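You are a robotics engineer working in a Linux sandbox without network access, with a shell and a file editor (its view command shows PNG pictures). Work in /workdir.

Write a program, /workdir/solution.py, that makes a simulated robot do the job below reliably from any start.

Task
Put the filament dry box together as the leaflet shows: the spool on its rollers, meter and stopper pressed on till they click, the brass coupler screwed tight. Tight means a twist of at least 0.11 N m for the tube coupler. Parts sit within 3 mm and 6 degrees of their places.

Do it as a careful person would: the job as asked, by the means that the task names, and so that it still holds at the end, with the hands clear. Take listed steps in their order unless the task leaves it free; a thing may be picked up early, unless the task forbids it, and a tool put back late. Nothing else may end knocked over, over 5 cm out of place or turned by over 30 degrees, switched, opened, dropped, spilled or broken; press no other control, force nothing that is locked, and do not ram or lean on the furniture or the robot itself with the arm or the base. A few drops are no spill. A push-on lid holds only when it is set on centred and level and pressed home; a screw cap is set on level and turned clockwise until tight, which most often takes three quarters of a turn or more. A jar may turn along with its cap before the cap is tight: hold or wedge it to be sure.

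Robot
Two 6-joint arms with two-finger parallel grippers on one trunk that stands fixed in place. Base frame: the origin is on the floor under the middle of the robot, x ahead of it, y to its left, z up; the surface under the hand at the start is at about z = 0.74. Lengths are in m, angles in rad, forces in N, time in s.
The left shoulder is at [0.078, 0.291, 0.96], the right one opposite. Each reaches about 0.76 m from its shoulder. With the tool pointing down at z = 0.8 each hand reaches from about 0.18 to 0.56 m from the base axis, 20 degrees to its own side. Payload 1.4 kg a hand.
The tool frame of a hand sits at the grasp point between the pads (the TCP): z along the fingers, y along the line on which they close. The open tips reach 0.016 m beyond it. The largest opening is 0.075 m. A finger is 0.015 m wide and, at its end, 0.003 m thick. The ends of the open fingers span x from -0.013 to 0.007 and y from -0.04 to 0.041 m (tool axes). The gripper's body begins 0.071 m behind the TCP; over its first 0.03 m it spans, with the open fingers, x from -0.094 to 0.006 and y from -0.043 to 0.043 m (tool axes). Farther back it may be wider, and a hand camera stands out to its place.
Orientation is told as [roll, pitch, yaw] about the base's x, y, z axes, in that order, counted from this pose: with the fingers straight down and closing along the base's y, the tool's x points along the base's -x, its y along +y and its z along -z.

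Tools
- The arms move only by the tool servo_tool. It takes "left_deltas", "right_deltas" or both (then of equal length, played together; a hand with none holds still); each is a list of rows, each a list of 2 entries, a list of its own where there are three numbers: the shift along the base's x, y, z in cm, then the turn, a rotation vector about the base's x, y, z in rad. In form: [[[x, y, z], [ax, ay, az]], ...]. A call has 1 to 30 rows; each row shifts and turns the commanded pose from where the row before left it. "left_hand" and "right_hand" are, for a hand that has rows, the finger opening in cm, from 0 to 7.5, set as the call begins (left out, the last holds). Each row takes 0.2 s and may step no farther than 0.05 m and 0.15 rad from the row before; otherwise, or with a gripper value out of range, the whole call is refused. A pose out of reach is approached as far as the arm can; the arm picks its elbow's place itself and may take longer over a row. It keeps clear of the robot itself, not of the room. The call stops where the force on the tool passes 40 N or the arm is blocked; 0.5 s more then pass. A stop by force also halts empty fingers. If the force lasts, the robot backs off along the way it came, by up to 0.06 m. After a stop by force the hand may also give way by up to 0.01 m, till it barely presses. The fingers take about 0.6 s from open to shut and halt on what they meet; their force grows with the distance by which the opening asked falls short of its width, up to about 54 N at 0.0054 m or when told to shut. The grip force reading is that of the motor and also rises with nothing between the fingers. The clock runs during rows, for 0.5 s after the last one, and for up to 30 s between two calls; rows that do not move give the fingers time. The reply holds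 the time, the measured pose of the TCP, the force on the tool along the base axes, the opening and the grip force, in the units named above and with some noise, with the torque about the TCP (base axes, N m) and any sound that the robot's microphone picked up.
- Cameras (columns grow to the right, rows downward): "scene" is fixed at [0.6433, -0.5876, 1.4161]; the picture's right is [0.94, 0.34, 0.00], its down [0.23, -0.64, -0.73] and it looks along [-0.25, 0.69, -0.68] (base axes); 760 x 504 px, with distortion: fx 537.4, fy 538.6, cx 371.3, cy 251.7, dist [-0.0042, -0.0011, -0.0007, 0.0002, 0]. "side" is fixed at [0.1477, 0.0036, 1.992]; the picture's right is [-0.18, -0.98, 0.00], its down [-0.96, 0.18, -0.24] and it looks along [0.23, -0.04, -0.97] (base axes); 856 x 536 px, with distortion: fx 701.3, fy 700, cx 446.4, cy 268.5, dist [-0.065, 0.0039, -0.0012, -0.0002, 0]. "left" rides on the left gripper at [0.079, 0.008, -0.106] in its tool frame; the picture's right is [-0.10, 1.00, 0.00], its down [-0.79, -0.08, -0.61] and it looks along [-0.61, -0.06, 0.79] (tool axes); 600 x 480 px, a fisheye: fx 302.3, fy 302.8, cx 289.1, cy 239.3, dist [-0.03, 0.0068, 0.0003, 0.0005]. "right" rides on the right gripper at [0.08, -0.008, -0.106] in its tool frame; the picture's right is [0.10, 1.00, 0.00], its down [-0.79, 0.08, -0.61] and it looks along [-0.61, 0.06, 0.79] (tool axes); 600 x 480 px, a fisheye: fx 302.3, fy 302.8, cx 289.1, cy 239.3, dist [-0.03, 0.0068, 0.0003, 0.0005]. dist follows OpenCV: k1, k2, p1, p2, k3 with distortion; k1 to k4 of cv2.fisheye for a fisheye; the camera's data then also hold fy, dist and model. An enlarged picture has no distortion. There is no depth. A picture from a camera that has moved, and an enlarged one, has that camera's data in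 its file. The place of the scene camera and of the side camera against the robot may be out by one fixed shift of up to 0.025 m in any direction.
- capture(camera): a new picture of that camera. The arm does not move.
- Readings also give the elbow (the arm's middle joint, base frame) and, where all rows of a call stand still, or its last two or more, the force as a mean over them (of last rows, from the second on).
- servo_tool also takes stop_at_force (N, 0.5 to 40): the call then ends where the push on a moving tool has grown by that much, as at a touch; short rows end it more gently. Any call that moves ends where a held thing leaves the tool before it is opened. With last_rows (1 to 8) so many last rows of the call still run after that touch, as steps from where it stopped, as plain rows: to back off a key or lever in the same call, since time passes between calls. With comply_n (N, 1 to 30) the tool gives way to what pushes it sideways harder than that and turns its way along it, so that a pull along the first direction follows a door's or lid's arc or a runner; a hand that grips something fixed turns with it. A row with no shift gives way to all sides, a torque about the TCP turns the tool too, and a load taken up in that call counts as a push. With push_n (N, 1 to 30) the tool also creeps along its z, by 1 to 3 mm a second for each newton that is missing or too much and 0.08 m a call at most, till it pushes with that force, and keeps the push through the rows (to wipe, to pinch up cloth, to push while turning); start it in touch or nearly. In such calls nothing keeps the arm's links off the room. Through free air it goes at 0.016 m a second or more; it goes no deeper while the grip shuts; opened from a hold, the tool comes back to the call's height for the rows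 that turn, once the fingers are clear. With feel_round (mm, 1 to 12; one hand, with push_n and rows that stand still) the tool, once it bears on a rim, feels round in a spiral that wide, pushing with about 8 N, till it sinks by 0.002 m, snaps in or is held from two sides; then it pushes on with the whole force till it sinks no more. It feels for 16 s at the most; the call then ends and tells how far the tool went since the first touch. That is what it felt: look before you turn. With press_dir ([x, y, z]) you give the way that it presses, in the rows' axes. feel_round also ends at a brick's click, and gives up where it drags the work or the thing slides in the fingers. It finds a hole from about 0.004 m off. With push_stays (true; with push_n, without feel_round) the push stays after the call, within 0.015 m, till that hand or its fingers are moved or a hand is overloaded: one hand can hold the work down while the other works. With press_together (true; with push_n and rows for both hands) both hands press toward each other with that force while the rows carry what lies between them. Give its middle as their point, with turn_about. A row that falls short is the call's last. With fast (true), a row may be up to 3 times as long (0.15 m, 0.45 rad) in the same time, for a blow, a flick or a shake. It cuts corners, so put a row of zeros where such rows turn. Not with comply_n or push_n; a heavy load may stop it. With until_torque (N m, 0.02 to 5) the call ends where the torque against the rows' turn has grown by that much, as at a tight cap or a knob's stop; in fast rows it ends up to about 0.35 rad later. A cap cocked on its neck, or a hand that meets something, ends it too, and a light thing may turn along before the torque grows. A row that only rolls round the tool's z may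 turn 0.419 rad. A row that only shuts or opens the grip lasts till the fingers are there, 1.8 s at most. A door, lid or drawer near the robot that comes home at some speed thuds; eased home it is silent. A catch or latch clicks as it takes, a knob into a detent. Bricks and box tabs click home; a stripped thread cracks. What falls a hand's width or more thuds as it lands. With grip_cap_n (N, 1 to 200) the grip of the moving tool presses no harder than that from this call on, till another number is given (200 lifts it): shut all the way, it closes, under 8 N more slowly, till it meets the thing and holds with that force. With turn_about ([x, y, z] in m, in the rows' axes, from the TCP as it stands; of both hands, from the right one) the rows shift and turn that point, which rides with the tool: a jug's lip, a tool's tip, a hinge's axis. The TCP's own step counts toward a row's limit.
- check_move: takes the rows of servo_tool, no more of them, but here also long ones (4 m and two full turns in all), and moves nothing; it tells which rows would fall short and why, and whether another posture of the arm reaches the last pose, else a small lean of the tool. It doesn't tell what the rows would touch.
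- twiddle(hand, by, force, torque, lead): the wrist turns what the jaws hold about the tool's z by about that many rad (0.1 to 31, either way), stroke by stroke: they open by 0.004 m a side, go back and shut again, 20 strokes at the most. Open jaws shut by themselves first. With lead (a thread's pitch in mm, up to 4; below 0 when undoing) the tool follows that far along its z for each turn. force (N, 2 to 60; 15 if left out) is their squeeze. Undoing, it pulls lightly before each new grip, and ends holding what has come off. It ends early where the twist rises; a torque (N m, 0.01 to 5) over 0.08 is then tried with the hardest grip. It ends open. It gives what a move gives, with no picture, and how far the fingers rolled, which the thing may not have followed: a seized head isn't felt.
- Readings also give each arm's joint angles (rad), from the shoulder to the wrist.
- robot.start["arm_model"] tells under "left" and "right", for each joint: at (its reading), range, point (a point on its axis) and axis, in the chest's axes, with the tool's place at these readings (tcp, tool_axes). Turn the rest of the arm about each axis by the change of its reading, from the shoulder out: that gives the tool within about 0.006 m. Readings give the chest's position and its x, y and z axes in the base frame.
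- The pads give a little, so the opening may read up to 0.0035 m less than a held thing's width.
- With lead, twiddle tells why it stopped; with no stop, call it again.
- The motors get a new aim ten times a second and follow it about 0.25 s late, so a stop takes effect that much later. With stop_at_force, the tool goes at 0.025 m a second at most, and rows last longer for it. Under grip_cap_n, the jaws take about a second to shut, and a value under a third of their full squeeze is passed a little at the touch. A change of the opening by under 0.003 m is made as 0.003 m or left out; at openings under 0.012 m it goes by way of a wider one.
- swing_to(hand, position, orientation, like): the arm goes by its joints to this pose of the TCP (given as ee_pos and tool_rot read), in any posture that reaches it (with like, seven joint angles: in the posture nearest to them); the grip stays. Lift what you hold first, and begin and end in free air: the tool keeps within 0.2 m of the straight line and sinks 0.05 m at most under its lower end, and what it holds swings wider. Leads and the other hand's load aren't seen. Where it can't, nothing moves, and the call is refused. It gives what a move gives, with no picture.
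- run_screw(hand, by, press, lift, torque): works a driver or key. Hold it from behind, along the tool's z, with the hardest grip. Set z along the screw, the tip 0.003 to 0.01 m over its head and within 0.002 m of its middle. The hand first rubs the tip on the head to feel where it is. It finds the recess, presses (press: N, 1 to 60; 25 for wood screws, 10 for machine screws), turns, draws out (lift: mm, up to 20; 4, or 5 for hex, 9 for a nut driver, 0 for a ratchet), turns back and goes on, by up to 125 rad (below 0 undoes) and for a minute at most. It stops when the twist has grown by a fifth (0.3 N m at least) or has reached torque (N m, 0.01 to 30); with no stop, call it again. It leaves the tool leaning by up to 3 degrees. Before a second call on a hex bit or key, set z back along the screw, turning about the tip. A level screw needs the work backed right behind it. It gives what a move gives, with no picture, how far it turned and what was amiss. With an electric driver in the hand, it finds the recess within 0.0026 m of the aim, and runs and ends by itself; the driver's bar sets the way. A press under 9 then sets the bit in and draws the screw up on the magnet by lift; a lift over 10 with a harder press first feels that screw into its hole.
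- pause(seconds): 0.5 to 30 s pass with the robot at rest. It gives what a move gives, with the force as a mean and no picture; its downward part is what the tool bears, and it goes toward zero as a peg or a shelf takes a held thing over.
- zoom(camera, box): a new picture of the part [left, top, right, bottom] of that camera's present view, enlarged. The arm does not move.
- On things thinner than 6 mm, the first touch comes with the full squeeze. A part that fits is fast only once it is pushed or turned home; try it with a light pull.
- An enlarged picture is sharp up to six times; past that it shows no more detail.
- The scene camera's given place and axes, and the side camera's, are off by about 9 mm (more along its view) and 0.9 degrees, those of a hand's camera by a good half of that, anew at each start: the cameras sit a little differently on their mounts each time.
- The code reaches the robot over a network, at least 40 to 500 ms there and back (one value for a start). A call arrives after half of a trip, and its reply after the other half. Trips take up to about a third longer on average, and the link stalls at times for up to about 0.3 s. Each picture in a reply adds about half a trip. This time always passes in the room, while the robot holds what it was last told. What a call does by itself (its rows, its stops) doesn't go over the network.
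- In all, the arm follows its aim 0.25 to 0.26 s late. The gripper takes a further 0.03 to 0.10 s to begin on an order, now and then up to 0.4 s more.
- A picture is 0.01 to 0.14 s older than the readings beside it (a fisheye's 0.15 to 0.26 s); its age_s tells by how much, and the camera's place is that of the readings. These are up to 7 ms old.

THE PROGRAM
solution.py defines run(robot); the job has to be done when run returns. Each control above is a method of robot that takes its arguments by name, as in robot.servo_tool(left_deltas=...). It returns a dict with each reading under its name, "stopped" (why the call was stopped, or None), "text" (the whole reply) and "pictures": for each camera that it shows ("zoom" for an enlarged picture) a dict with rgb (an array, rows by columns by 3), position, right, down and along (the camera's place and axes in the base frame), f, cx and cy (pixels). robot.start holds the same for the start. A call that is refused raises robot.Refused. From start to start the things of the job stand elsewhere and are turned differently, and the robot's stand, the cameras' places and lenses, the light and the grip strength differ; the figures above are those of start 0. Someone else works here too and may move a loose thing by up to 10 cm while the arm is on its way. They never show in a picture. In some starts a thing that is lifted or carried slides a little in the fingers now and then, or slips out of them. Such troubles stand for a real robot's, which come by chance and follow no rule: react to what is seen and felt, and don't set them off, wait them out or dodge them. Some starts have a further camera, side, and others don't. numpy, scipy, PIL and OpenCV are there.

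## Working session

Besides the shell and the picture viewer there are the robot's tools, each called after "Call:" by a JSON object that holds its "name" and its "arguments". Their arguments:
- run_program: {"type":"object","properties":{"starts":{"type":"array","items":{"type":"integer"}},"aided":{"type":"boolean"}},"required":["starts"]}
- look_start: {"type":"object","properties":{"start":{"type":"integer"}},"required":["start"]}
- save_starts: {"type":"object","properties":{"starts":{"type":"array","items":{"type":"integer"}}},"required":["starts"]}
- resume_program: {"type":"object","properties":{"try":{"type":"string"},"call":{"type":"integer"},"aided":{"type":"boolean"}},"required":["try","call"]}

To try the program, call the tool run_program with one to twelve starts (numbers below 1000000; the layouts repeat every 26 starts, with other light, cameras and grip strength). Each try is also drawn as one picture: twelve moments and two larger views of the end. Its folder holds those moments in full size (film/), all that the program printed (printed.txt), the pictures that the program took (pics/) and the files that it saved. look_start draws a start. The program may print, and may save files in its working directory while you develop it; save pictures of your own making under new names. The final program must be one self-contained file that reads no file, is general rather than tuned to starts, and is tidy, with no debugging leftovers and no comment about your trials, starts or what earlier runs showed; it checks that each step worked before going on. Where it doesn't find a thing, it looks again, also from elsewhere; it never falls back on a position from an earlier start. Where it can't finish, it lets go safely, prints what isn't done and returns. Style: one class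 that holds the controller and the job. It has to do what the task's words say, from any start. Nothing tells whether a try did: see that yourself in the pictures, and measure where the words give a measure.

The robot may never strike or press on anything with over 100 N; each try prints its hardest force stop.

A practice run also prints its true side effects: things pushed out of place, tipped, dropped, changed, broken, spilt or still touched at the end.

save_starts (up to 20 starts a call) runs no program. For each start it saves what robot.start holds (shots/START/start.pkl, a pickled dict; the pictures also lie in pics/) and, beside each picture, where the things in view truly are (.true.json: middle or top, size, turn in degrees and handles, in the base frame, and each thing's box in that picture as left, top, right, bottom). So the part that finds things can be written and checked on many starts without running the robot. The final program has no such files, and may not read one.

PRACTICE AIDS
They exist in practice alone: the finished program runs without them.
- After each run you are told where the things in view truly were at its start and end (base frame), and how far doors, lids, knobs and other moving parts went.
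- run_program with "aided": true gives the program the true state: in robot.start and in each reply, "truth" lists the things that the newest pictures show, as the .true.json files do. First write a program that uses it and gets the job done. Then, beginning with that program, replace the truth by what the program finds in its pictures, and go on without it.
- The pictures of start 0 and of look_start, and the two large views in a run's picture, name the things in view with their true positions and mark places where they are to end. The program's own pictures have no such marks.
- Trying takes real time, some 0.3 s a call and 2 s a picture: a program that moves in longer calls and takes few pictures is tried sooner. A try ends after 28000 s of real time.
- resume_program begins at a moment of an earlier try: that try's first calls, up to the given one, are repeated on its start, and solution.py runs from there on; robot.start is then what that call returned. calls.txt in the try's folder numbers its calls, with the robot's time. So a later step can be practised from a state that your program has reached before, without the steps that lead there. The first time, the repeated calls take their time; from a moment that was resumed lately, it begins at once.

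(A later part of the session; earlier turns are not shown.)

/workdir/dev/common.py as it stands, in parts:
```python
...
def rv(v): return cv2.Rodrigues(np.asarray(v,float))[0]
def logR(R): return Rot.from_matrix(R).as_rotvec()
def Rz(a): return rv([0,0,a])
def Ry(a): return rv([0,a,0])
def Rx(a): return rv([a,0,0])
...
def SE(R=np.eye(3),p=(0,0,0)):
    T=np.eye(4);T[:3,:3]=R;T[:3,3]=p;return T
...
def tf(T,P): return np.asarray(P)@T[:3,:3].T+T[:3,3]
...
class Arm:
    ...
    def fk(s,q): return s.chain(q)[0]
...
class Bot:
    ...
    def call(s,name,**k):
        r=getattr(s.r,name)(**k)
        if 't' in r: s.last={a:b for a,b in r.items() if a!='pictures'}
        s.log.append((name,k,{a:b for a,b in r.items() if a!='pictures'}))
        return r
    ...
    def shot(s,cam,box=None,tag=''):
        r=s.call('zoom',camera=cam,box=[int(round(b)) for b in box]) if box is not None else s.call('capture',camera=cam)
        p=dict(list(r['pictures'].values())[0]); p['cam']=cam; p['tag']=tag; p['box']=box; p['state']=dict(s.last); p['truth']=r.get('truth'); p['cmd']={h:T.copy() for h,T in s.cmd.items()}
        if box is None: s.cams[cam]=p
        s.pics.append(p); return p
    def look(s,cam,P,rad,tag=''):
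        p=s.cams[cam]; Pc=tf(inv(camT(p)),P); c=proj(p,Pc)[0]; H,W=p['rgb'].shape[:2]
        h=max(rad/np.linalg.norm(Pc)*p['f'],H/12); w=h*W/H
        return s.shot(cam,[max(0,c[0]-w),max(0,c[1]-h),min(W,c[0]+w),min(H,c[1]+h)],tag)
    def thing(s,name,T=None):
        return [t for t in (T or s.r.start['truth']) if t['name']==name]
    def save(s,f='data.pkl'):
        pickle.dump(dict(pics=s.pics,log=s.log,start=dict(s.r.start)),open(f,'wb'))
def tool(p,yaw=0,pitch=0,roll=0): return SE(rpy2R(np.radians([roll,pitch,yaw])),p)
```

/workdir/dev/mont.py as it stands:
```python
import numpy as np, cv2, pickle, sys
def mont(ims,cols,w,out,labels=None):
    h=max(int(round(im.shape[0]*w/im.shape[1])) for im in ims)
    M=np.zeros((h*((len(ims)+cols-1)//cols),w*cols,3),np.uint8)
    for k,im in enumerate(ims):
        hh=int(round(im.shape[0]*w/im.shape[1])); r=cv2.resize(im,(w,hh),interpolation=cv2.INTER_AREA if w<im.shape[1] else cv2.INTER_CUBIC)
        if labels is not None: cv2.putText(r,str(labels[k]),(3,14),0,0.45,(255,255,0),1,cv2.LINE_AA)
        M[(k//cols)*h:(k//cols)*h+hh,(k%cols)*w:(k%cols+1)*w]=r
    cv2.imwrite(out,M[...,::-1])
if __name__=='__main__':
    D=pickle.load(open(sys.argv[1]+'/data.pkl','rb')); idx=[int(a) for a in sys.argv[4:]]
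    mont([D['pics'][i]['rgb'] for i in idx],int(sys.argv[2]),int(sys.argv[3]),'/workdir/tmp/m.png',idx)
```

View /workdir/tmp/m.png

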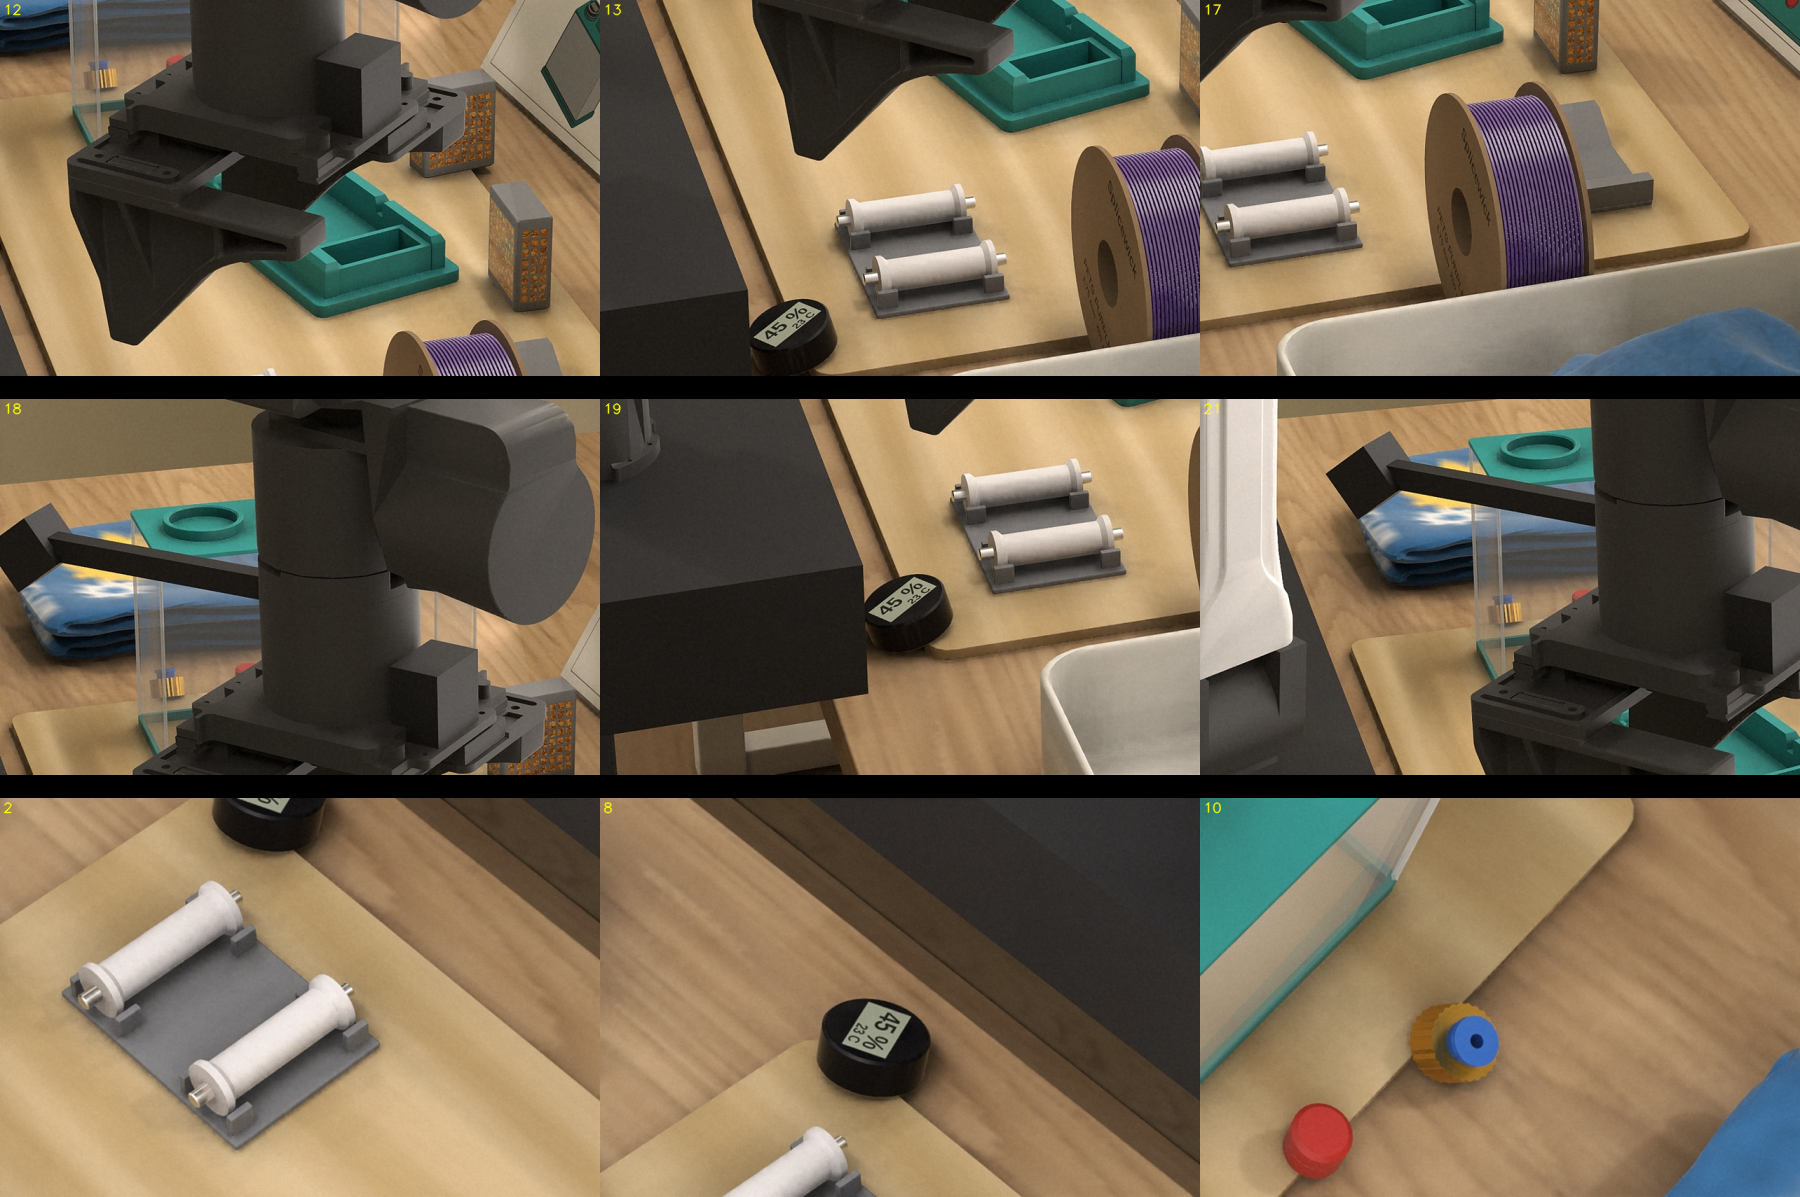

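```bash
cd /workdir; cat >> dev/common.py <<'E'
L1,L2,BETA=0.264,np.hypot(.245,.06),np.arctan2(.06,.245)
BASE={'left':np.array([.06,.3]),'right':np.array([.06,-.3])}
LO=np.array([-2.5,-1.53,0.035,-1.535,-1.535,-2.059]);HI=np.array([2.5,2.05,3.05,1.535,1.535,2.059])
def ik(h,T):
    x,z,p=T[...,:3,0],T[...,:3,2],T[...,:3,3]
    W=p-.044*x-.1663*z; dx,dy=W[...,0]-BASE[h][0],W[...,1]-BASE[h][1]
    az=np.arctan2(dy,dx); c,s=np.cos(az),np.sin(az)
    zr,zt=z[...,0]*c+z[...,1]*s,z[...,1]*c-z[...,0]*s; xr,xt=x[...,0]*c+x[...,1]*s,x[...,1]*c-x[...,0]*s
    phi=np.arctan2(zr,z[...,2])%(2*np.pi); side=np.arcsin(np.clip(zt,-1,1))
    r=np.hypot(dx,dy)-.02-.074*np.sin(phi); u=W[...,2]-.96-.074*np.cos(phi)
    cg=(r*r+u*u-L1*L1-L2*L2)/(2*L1*L2); g=np.where(abs(cg)<1,np.arccos(np.clip(cg,-1,1)),np.nan)
    q2=np.arctan2(r,u)-np.arctan2(L2*np.sin(g),L1+L2*np.cos(g)); q3=g+BETA
    xa=xr*np.cos(phi)-x[...,2]*np.sin(phi); xb=xt*np.cos(side)-(xr*np.sin(phi)+x[...,2]*np.cos(phi))*np.sin(side)
    return np.stack([az,q2,q3,phi-q2-q3,side,np.arctan2(xb,xa)],-1)
def fkc(h,q,frames=False):
    A=SE(Rz(q[0]),[*BASE[h],.96]); B=A@SE(Ry(q[1]),[.02,0,0]); C=B@SE(Ry(q[2]),[0,0,L1]); D=C@SE(Ry(q[3]),[-.06,0,.245]); E=D@SE(Rx(-q[4]),[0,0,.074]); F=E@SE(Rz(q[5])); G=F@SE(p=[.044,0,.1663])
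    return [A,B,C,D,E,F,G] if frames else G
def margin(h,T):
    q=ik(h,T); m=np.minimum(q-LO,HI-q).min(-1); return np.nan_to_num(np.minimum(m,q[...,2]-BETA-0.2),nan=-1)
CAM={'left':SE(rv([-.4965,-.547,1.601]),[.0796,.008,-.1062]),'right':SE(rv([-.5335,-.4835,1.4155]),[.0796,-.008,-.1062])}
def goto(b,h,T,grip=None,still=0,**k):
    """joint-space path, as rows"""
    A=b.cmd[h]; qa,qb=ik(h,A),ik(h,T); assert margin(h,T)>0,('unreachable',qb)
    n=max(1,int(np.ceil(max(np.linalg.norm(T[:3,3]-A[:3,3])/0.025,np.abs(qb-qa).max()/0.08,np.linalg.norm(logR(T[:3,:3]@A[:3,:3].T))/0.09))))
    Ts=[A]+[fkc(h,qa+(qb-qa)*(i+1)/n) for i in range(n)]
    rows=[b.rows(a,c,n=1)[0] for a,c in zip(Ts,Ts[1:])]+[[[0,0,0],[0,0,0]]]*still
    if grip is not None: k[h+'_hand']=grip*100
    for i in range(0,len(rows),30):
        r=b.call('servo_tool',**{h+'_deltas':rows[i:i+30]},**k)
        if r['stopped'] or 'out of reach' in r['text']: print('!!',r['stopped'],[l for l in r['text'].split('\n') if 'reach' in l])
    b.cmd[h]=T.copy(); b.log[-1][2]['cmd']=(h,T.copy()); return r
E
cat > /tmp/f.py <<'E'
import sys; sys.path.insert(0,'/workdir/dev')
from common import *
np.set_printoptions(suppress=True,precision=4,linewidth=160)
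s=pickle.load(open('shots/0/start.pkl','rb'))
for h in('left','right'):
    a=Arm(s['arm_model'][h],np.array(s['chest position']))
    q=np.array([.3,.5,1.2,1.0,1.9,-.7]); T=a.fk(q); c=ik(h,T); print(c,np.abs(fkc(h,c)-T).max())
E
python3 /tmp/f.py
cat > solution.py <<'E'
import sys; sys.path.insert(0,'/workdir/dev')
from common import *
GP=np.array([[x,y,z] for x,y,z in [(0,.04,.016),(0,-.04,.016),(-.094,.05,-.07),(-.094,-.05,-.07),(0,.06,-.07),(0,-.06,-.07),(.1,0,-.09),(-.05,.04,-.03),(-.05,-.04,-.03),(-.14,0,-.16)]])
def clear(b,T):
    P=tf(T,GP); m=P[:,2].min()-0.75
    for t in b.r.start['truth']:
        if 'centre' not in t or 'size' not in t: continue
        L=(P-t['centre'])@Rz(np.radians(t['yaw'])); m=min(m,np.linalg.norm(np.maximum(abs(L)-np.array(t['size'])/2,0),axis=1).min())
    return m
def run(robot):
    b=Bot(robot)
    park={'left':tool([0.2,0.52,0.98],yaw=45),'right':tool([0.2,-0.52,0.98],yaw=-45)}
    for h in park: goto(b,h,park[h])
    for cam in('scene','side'):
        T=b.shot(cam)['truth']
        for t in T:
            if t['name'] in('roller base','sample spool','clear hood'): b.look(cam,t['centre'],max(t['size'])*0.55,t['name'])
    th=lambda n,i=0:np.array(b.thing(n)[i]['centre'])
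    jobs=[('right','roller base',th('roller base'),.11,.24),('right','base end',th('roller base')+[0,-.06,0],.05,.18),('right','spool roller',th('spool roller'),.045,.17),('right','sample spool',th('sample spool'),.07,.24),
          ('right','humidity meter',th('humidity meter'),.026,.17),('right','tube coupler',th('tube coupler'),.016,.17),('right','outlet stopper',th('outlet stopper'),.016,.17),('right','desiccant cartridge',th('desiccant cartridge'),.045,.19),
          ('left','clear hood',th('clear hood')+[0,0,.06],.11,.24),('left','hood ring',th('clear hood')+[-.05,0,.07],.04,.17),('left','hood studs',th('clear hood')+[.06,0,.07],.035,.17)]
    last='right'
    for h,name,P,rad,dist in jobs:
        if h!=last: goto(b,last,park[last]); last=h
        C=[]
        for yaw in range(-150,151,15):
            for pitch in(10,0,-15,-30,-45):
                for up in(0,12,25):
                    T=tool([0,0,0],yaw,pitch); Tc=T@CAM[h]; d=Tc[:3,:3]@Rx(np.radians(up))[:,2]; T[:3,3]=P-d*dist-Tc[:3,3]
                    if margin(h,T)>0.06 and clear(b,T)>0.03 and T[0,3]>0.22 and tf(T,GP)[:,0].min()>0.16: C.append((T,d,up))
        chosen=[]
        for k in range(3 if len(C) else 0):
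            f=(lambda c:c[1][2]-0.002*c[2]) if k==0 else (lambda c:min(np.linalg.norm(c[1]-o[1]) for o in chosen)+0.003*c[2])
            c=max(C,key=f); chosen.append(c)
            q=ik(h,c[0]); hi=fkc(h,[q[0],0.25,1.4,1.2,0,q[5]]); q0=ik(h,b.cmd[h])
            goto(b,h,fkc(h,[q0[0],0.25,1.4,1.2,0,q0[5]])); goto(b,h,hi); goto(b,h,c[0],still=2)
            p=b.shot(h,tag=name)
            b.look(h,P,rad*1.25+0.004,name)
        print(name,len(C),len(b.pics))
        q0=ik(h,b.cmd[h]); goto(b,h,fkc(h,[q0[0],0.25,1.4,1.2,0,q0[5]]))
    b.save()
E
```

```text
[-0.3001  0.5008  1.1993  0.9998  0.3293  0.6999] 4.996003610813204e-16
[ 0.2996  0.5003  1.1998  0.9996 -0.3291 -0.7003] 7.771561172376096e-16
```

Call:
{"name": "run_program", "arguments": {"starts": [13], "aided": true}}

```text
start 13: the program ran to its end; ended at 450 s after 201 calls; force stops 0; side effects: none; picture: runs/006_start13/film.png
truly, at the start (base frame, m): roller base middle [0.437, 0.079, 0.76], turned 91.0 degrees; spool roller middle [0.418, -0.252, 0.754], turned -167.0 degrees; desiccant cartridge middle [0.548, 0.09, 0.775], turned 150.0 degrees; spool roller middle [0.287, -0.153, 0.758], turned -83.0 degrees; desiccant cartridge middle [0.295, 0.287, 0.775], turned -148.0 degrees; sample spool middle [0.49, -0.15, 0.809], turned -90.0 degrees; clear hood middle [0.435, 0.255, 0.829], turned 0.0 degrees; humidity meter middle [0.423, -0.092, 0.754], turned -92.0 degrees; outlet stopper middle [0.268, 0.009, 0.754], turned -7.0 degrees; tube coupler middle [0.249, 0.186, 0.752], turned -67.0 degrees; blue t-shirt middle [0.438, -0.449, 0.777], its own corners (two of the hem, then the upper outer ends) [[0.414, -0.478, 0.745], [0.425, -0.419, 0.745], [0.408,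 -0.36, 0.745], [0.484, -0.495, 0.745]], the middle of its top edge [0.452, -0.422, 0.804], 19% lying open; shirt basket middle [0.43, -0.44, 0.77], turned -90.0 degrees; folded blue t-shirt middle [0.405, 0.495, 0.771], turned -89.0 degrees; dry box kit board middle [0.41, 0.05, 0.743], turned -90.0 degrees; roller rest middle [0.334, -0.145, 0.752], turned -90.0 degrees; folded blue t-shirt middle [0.415, 0.5, 0.75], turned -91.0 degrees
truly, at the end (base frame, m): roller base middle [0.437, 0.079, 0.76], turned 91.0 degrees; spool roller middle [0.418, -0.252, 0.754], turned -167.0 degrees; desiccant cartridge middle [0.548, 0.09, 0.775], turned 150.0 degrees; spool roller middle [0.287, -0.155, 0.758], turned -82.0 degrees; desiccant cartridge middle [0.295, 0.287, 0.775], turned -148.0 degrees; sample spool middle [0.49, -0.15, 0.809], turned -90.0 degrees; clear hood middle [0.435, 0.255, 0.829], turned 0.0 degrees; humidity meter middle [0.423, -0.092, 0.754], turned -92.0 degrees; outlet stopper middle [0.268, 0.009, 0.754], turned -7.0 degrees; tube coupler middle [0.249, 0.186, 0.752], turned -67.0 degrees; folded blue t-shirt middle [0.405, 0.495, 0.771], turned -89.0 degrees; blue t-shirt middle [0.438, -0.449, 0.777], its own corners (two of the hem, then the upper outer ends) [[0.414, -0.478, 0.745], [0.425, -0.419, 0.745], [0.408, -0.36, 0.745], [0.484, -0.495, 0.745]], the middle of its top edge [0.452, -0.422, 0.804], 19% lying open; shirt basket middle [0.43, -0.44, 0.77], turned -90.0 degrees; folded blue t-shirt middle [0.415, 0.5, 0.75], turned -91.0 degrees; dry box kit board middle [0.41, 0.05, 0.743], turned -90.0 degrees; dry box leaflet middle [0.72, 0.077, 0.873], turned -89.0 degrees
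roller base 57 14
base end 42 20
spool roller 14 26
sample spool 105 32
humidity meter 6 38
!! None ["right hand out of reach, approached as far as the arm can: row 16 (row 16: the arm would meet the robot's body; short by 0.008 m and 0.017 rad)"]
tube coupler 19 44
outlet stopper 101 50
desiccant cartridge 6 56
clear hood 90 62
hood ring 60 68
hood studs 33 74
```

```bash
cd /workdir; ls runs
```

```text
003_start0
004_start3
005_start19
006_start13
```

```bash
cd /workdir; python3 dev/mont.py runs/006_start13 4 450 15 17 19 21 23 27 29 33 35 39 45 47
```

```text
(no output)
```

View /workdir/tmp/m.png

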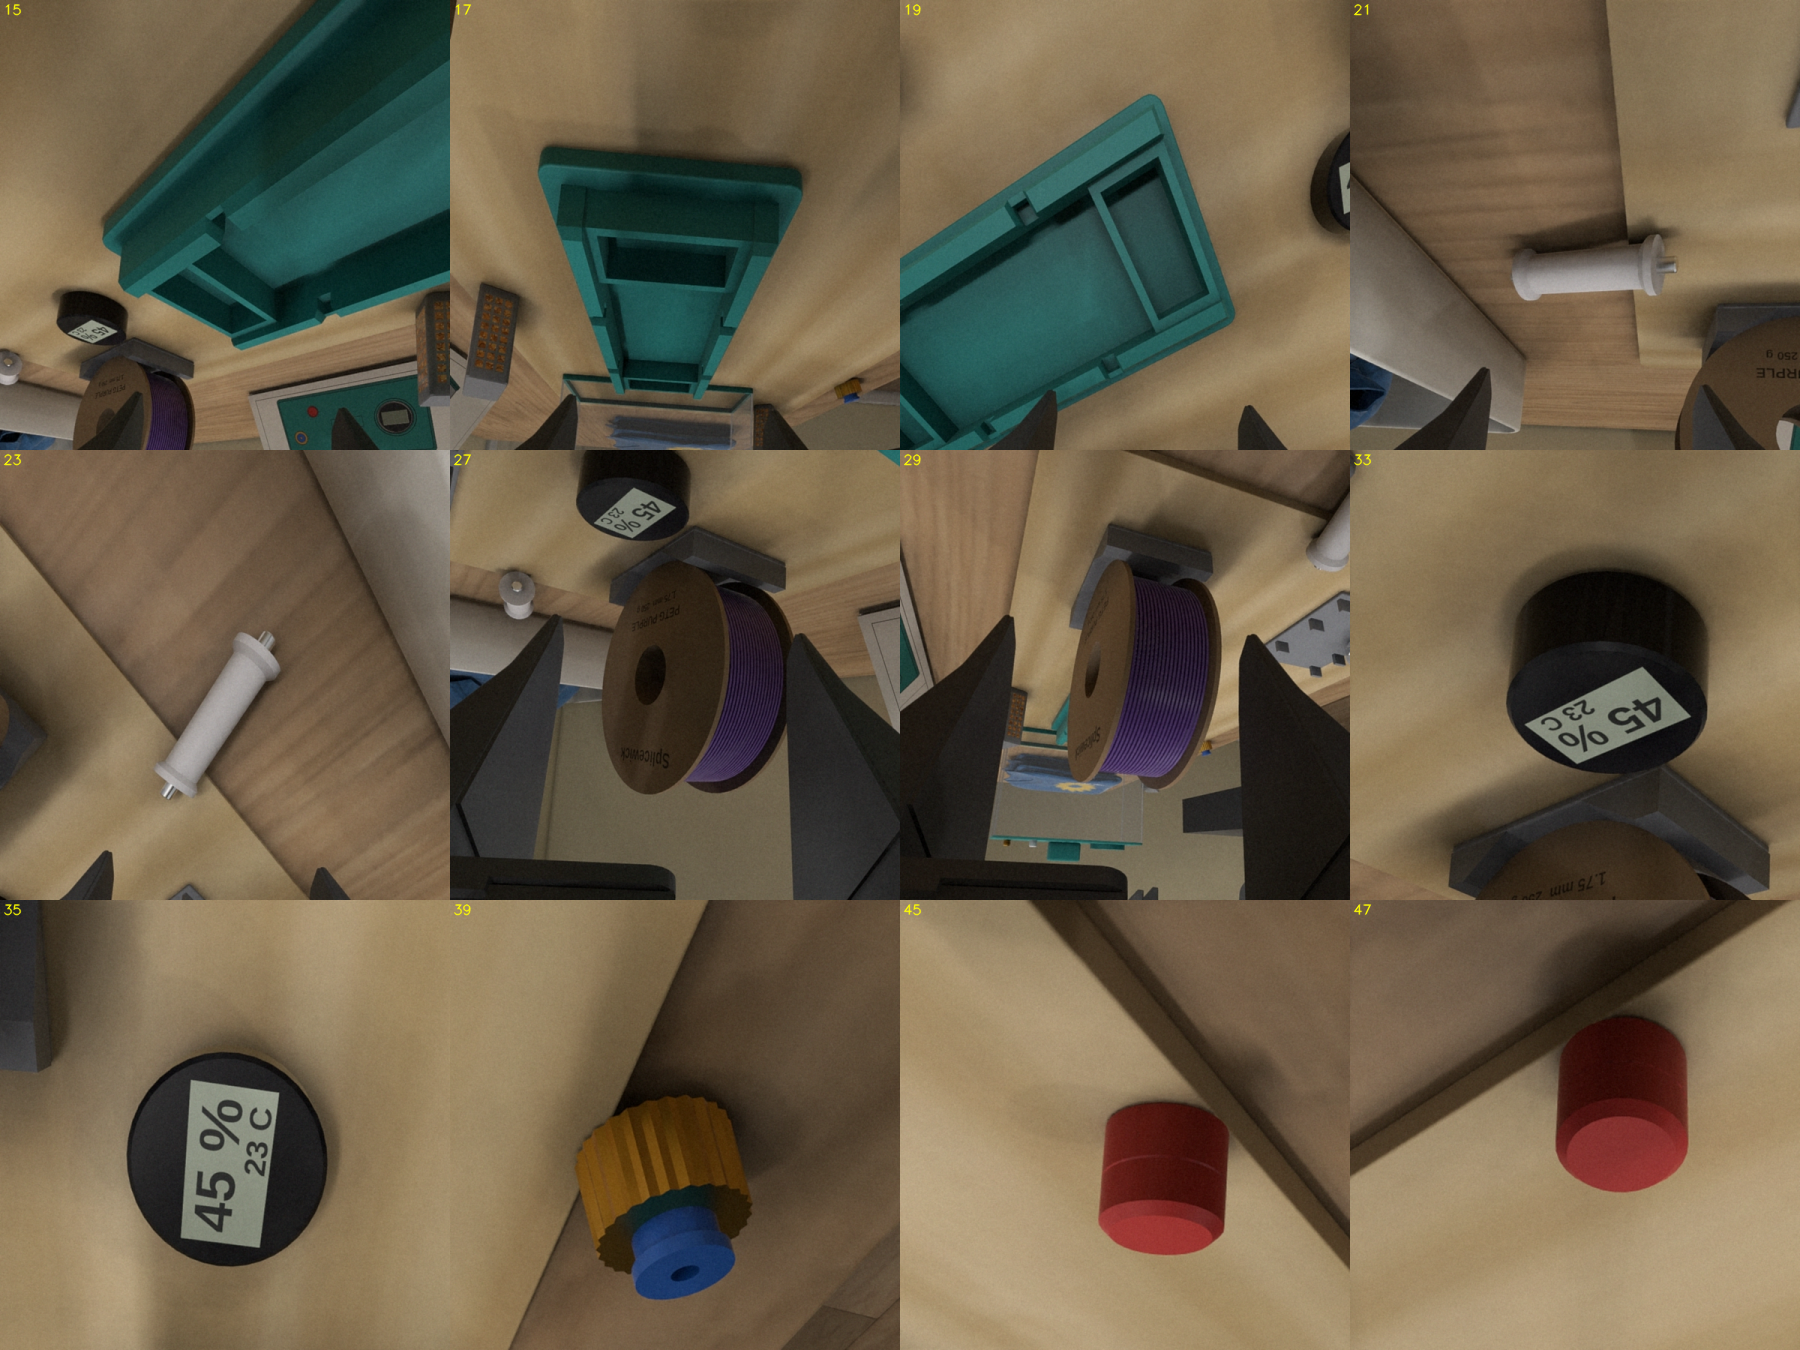

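```bash
cd /workdir; python3 dev/mont.py runs/006_start13 4 450 51 53 57 59 63 65 69 71
```

```text
(no output)
```

View /workdir/tmp/m.png

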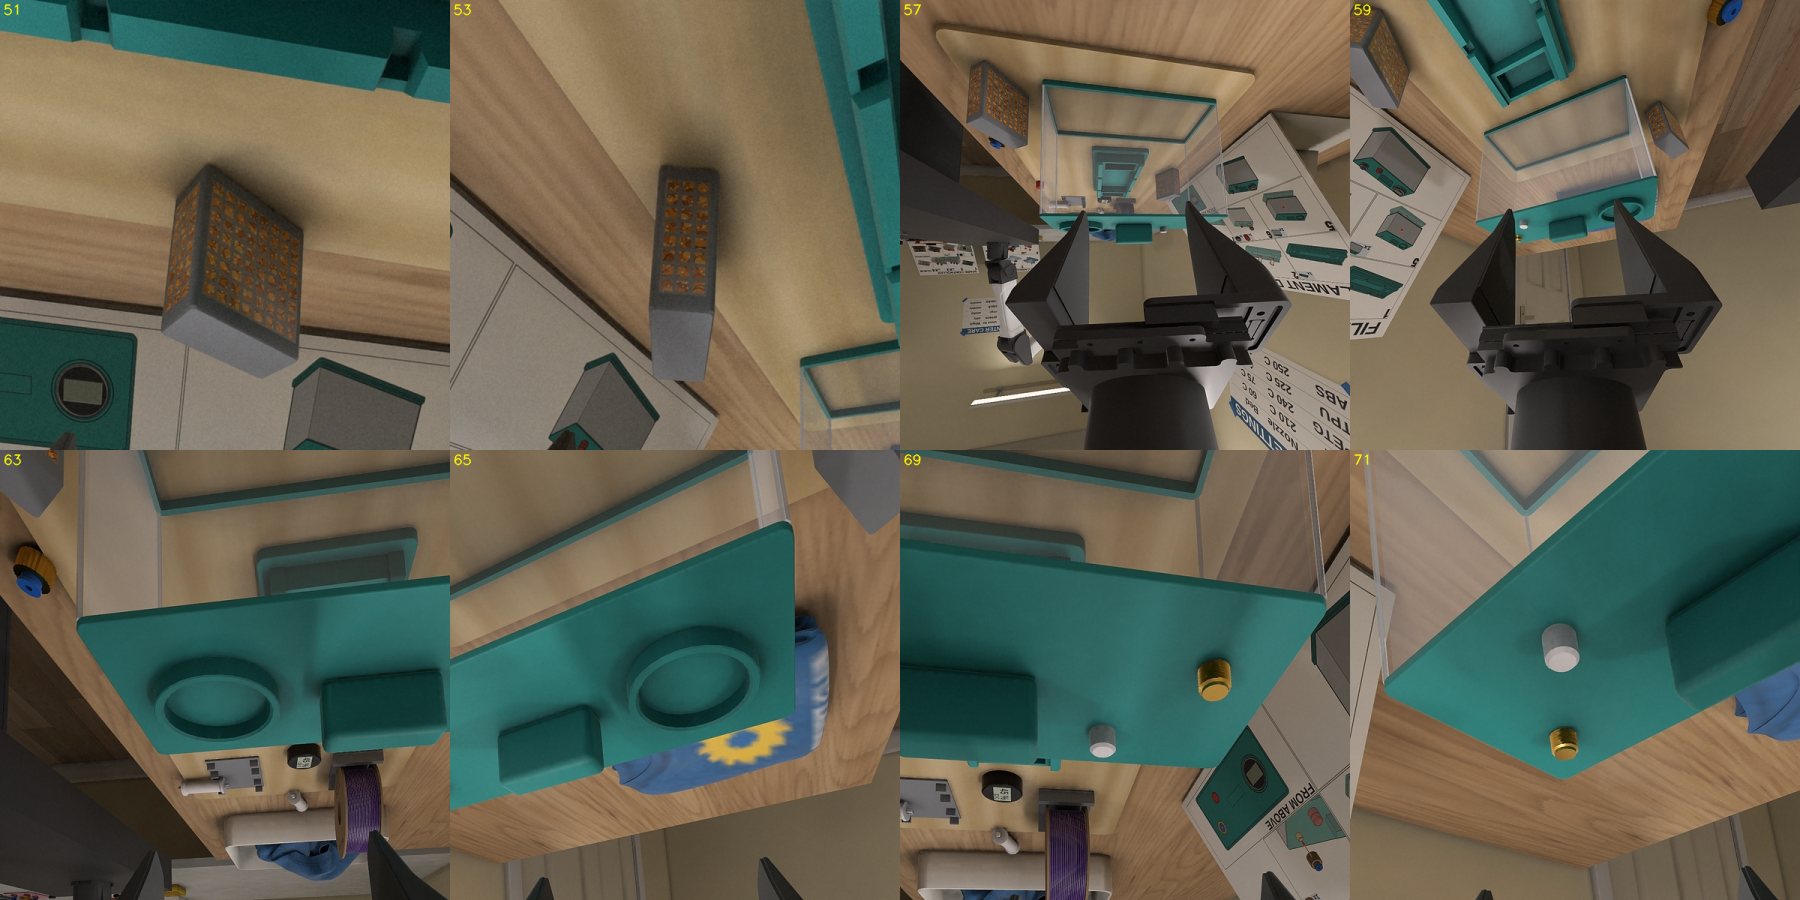

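```bash
cd /workdir; cat > /tmp/g.py <<'E'
import sys,json; sys.path.insert(0,'/workdir/dev')
from common import *
from mont import mont
np.set_printoptions(suppress=True,precision=2,linewidth=200)
ims=[]
def ch(px): 
    m=np.median(px.reshape(-1,3).astype(float),0)+2; return f"({np.log(m[0]/m[1]):5.2f},{np.log(m[2]/m[1]):5.2f},{m[1]:3.0f})"
for i in range(26):
    s=pickle.load(open(f'shots/{i}/start.pkl','rb'))
    out=f'{i:2d} '
    for h in('left','right'):
        im=s['pictures'][h]['rgb']; f=im.astype(float)+2; u=np.log(f[...,0]/f[...,1]); v=np.log(f[...,2]/f[...,1])
        teal=(u<-.5)&(v>-.3)&(v<.12)&(f[...,1]>40); wood=(u>.03)&(v<-.12)&(f[...,1]>np.percentile(f[60:230,100:500,1],50)); wood[230:]=0; wood[:60]=0
        out+=' fing'+ch(np.r_[im[300:320,150:175].reshape(-1,3),im[310:330,400:425].reshape(-1,3)])+' wood'+ch(im[wood])+' teal'+(ch(im[teal]) if teal.sum()>30 else ' '*17)+' |'
    print(out)
    if i%2==0: ims.append(s['pictures']['left' if i%4 else 'right']['rgb'][:380])
mont(ims[:12],4,450,'tmp/m.png')
E
python3 /tmp/g.py
```

```text
 0  fing( 0.03,-0.26, 35) wood( 0.21,-0.37,139) teal(-0.76,-0.12,118) | fing( 0.11,-0.19, 34) wood( 0.18,-0.38,159) teal(-0.74,-0.12, 96) |
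 1  fing(-0.03,-0.09, 34) wood( 0.09,-0.29,161) teal(-0.88,-0.02,137) | fing( 0.03,-0.06, 37) wood( 0.13,-0.32,154) teal(-0.77,-0.09, 91) |
 2  fing(-0.08,-0.09, 58) wood( 0.14,-0.25,156) teal(-0.90,-0.01,116) | fing(-0.02,-0.02, 46) wood( 0.13,-0.19,184) teal(-0.86,-0.03,102) |
 3  fing( 0.03,-0.23, 29) wood( 0.18,-0.38,134) teal(-0.75,-0.11,121) | fing( 0.02,-0.16, 41) wood( 0.17,-0.32,150) teal(-0.83,-0.13, 85) |
 4  fing( 0.02,-0.16, 40) wood( 0.18,-0.30,150) teal(-0.78,-0.05,135) | fing( 0.04,-0.12, 45) wood( 0.15,-0.33,159) teal(-0.75,-0.09, 91) |
 5  fing( 0.02,-0.18, 42) wood( 0.15,-0.29,170) teal(-0.80,-0.05,151) | fing( 0.10,-0.19, 46) wood( 0.14,-0.32,188) teal(-0.74,-0.10,122) |
 6  fing(-0.04,-0.05, 68) wood( 0.14,-0.26,196) teal(-0.76,-0.02,175) | fing( 0.03,-0.05, 60) wood( 0.12,-0.26,209) teal(-0.75,-0.03,135) |
 7  fing( 0.06,-0.13, 68) wood( 0.20,-0.37,176) teal(-0.69,-0.11,158) | fing( 0.07,-0.08, 52) wood( 0.21,-0.28,153) teal(-0.75,-0.11, 93) |
 8  fing( 0.07,-0.14, 67) wood( 0.18,-0.34,196) teal(-0.71,-0.12,145) | fing( 0.07,-0.11, 58) wood( 0.14,-0.30,215) teal(-0.75,-0.08,131) |
 9  fing( 0.07,-0.26, 43) wood( 0.20,-0.33,176) teal(-0.71,-0.09,122) | fing( 0.06,-0.12, 48) wood( 0.18,-0.31,194) teal(-0.72,-0.14,119) |
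10  fing( 0.06,-0.13, 34) wood( 0.13,-0.31,171) teal(-0.68,-0.06,148) | fing( 0.06,-0.11, 40) wood( 0.19,-0.26,161) teal(-0.77,-0.08, 99) |
11  fing( 0.04,-0.12, 60) wood( 0.18,-0.32,180) teal(-0.78,-0.07,122) | fing( 0.02,-0.08, 54) wood( 0.13,-0.29,177) teal(-0.82,-0.10, 98) |
12  fing( 0.07,-0.16, 41) wood( 0.17,-0.32,195) teal(-0.74,-0.08,183) | fing( 0.07,-0.15, 44) wood( 0.12,-0.29,176) teal(-0.71,-0.07,110) |
13  fing( 0.11,-0.17, 25) wood( 0.22,-0.31,129) teal(-0.71,-0.04,120) | fing( 0.10,-0.11, 29) wood( 0.18,-0.26,129) teal(-0.79,-0.07, 73) |
14  fing( 0.03,-0.07, 57) wood( 0.16,-0.29,168) teal(-0.71,-0.05,155) | fing( 0.04,-0.07, 62) wood( 0.14,-0.27,208) teal(-0.71,-0.06,143) |
15  fing( 0.11,-0.27, 36) wood( 0.18,-0.38,174) teal(-0.72,-0.12,154) | fing( 0.03,-0.13, 34) wood( 0.15,-0.34,156) teal(-0.73,-0.10, 91) |
16  fing( 0.11,-0.15, 35) wood( 0.21,-0.34,148) teal(-0.74,-0.10,132) | fing( 0.05,-0.19, 40) wood( 0.17,-0.34,149) teal(-0.81,-0.16, 97) |
17  fing(-0.04, 0.02, 51) wood( 0.10,-0.22,184) teal(-0.69, 0.02,164) | fing( 0.05,-0.04, 76) wood( 0.18,-0.30,199) teal(-0.65,-0.08,122) |
18  fing( 0.15,-0.24, 42) wood( 0.24,-0.39,177) teal(-0.61,-0.12,155) | fing( 0.10,-0.15, 49) wood( 0.18,-0.33,192) teal(-0.73,-0.11,129) |
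19  fing( 0.07,-0.20, 28) wood( 0.18,-0.35,141) teal(-0.70,-0.09,109) | fing( 0.01,-0.03, 79) wood( 0.13,-0.30,180) teal(-0.78,-0.06,116) |
20  fing( 0.00,-0.22, 30) wood( 0.19,-0.36,141) teal(-0.78,-0.09,114) | fing( 0.15,-0.32, 22) wood( 0.18,-0.29,114) teal(-0.78,-0.15, 81) |
21  fing( 0.09,-0.16, 31) wood( 0.19,-0.36,143) teal(-0.74,-0.09,103) | fing( 0.00,-0.02, 53) wood( 0.12,-0.29,163) teal(-0.84,-0.05,100) |
22  fing( 0.10,-0.20, 28) wood( 0.18,-0.35,168) teal(-0.65,-0.12,138) | fing( 0.04,-0.12, 52) wood( 0.13,-0.33,212) teal(-0.72,-0.11,136) |
23  fing(-0.05,-0.01, 90) wood( 0.11,-0.25,194) teal(-0.80,-0.02,158) | fing(-0.01,-0.01, 88) wood( 0.12,-0.26,194) teal(-0.77,-0.02,134) |
24  fing( 0.17,-0.17, 38) wood( 0.24,-0.30,191) teal(-0.61,-0.08,136) | fing( 0.03,-0.04, 85) wood( 0.12,-0.29,208) teal(-0.76,-0.11,107) |
25  fing( 0.05,-0.15, 42) wood( 0.18,-0.29,170) teal(-0.77,-0.06,149) | fing( 0.06,-0.12, 45) wood( 0.13,-0.29,196) teal(-0.77,-0.08,115) |
```

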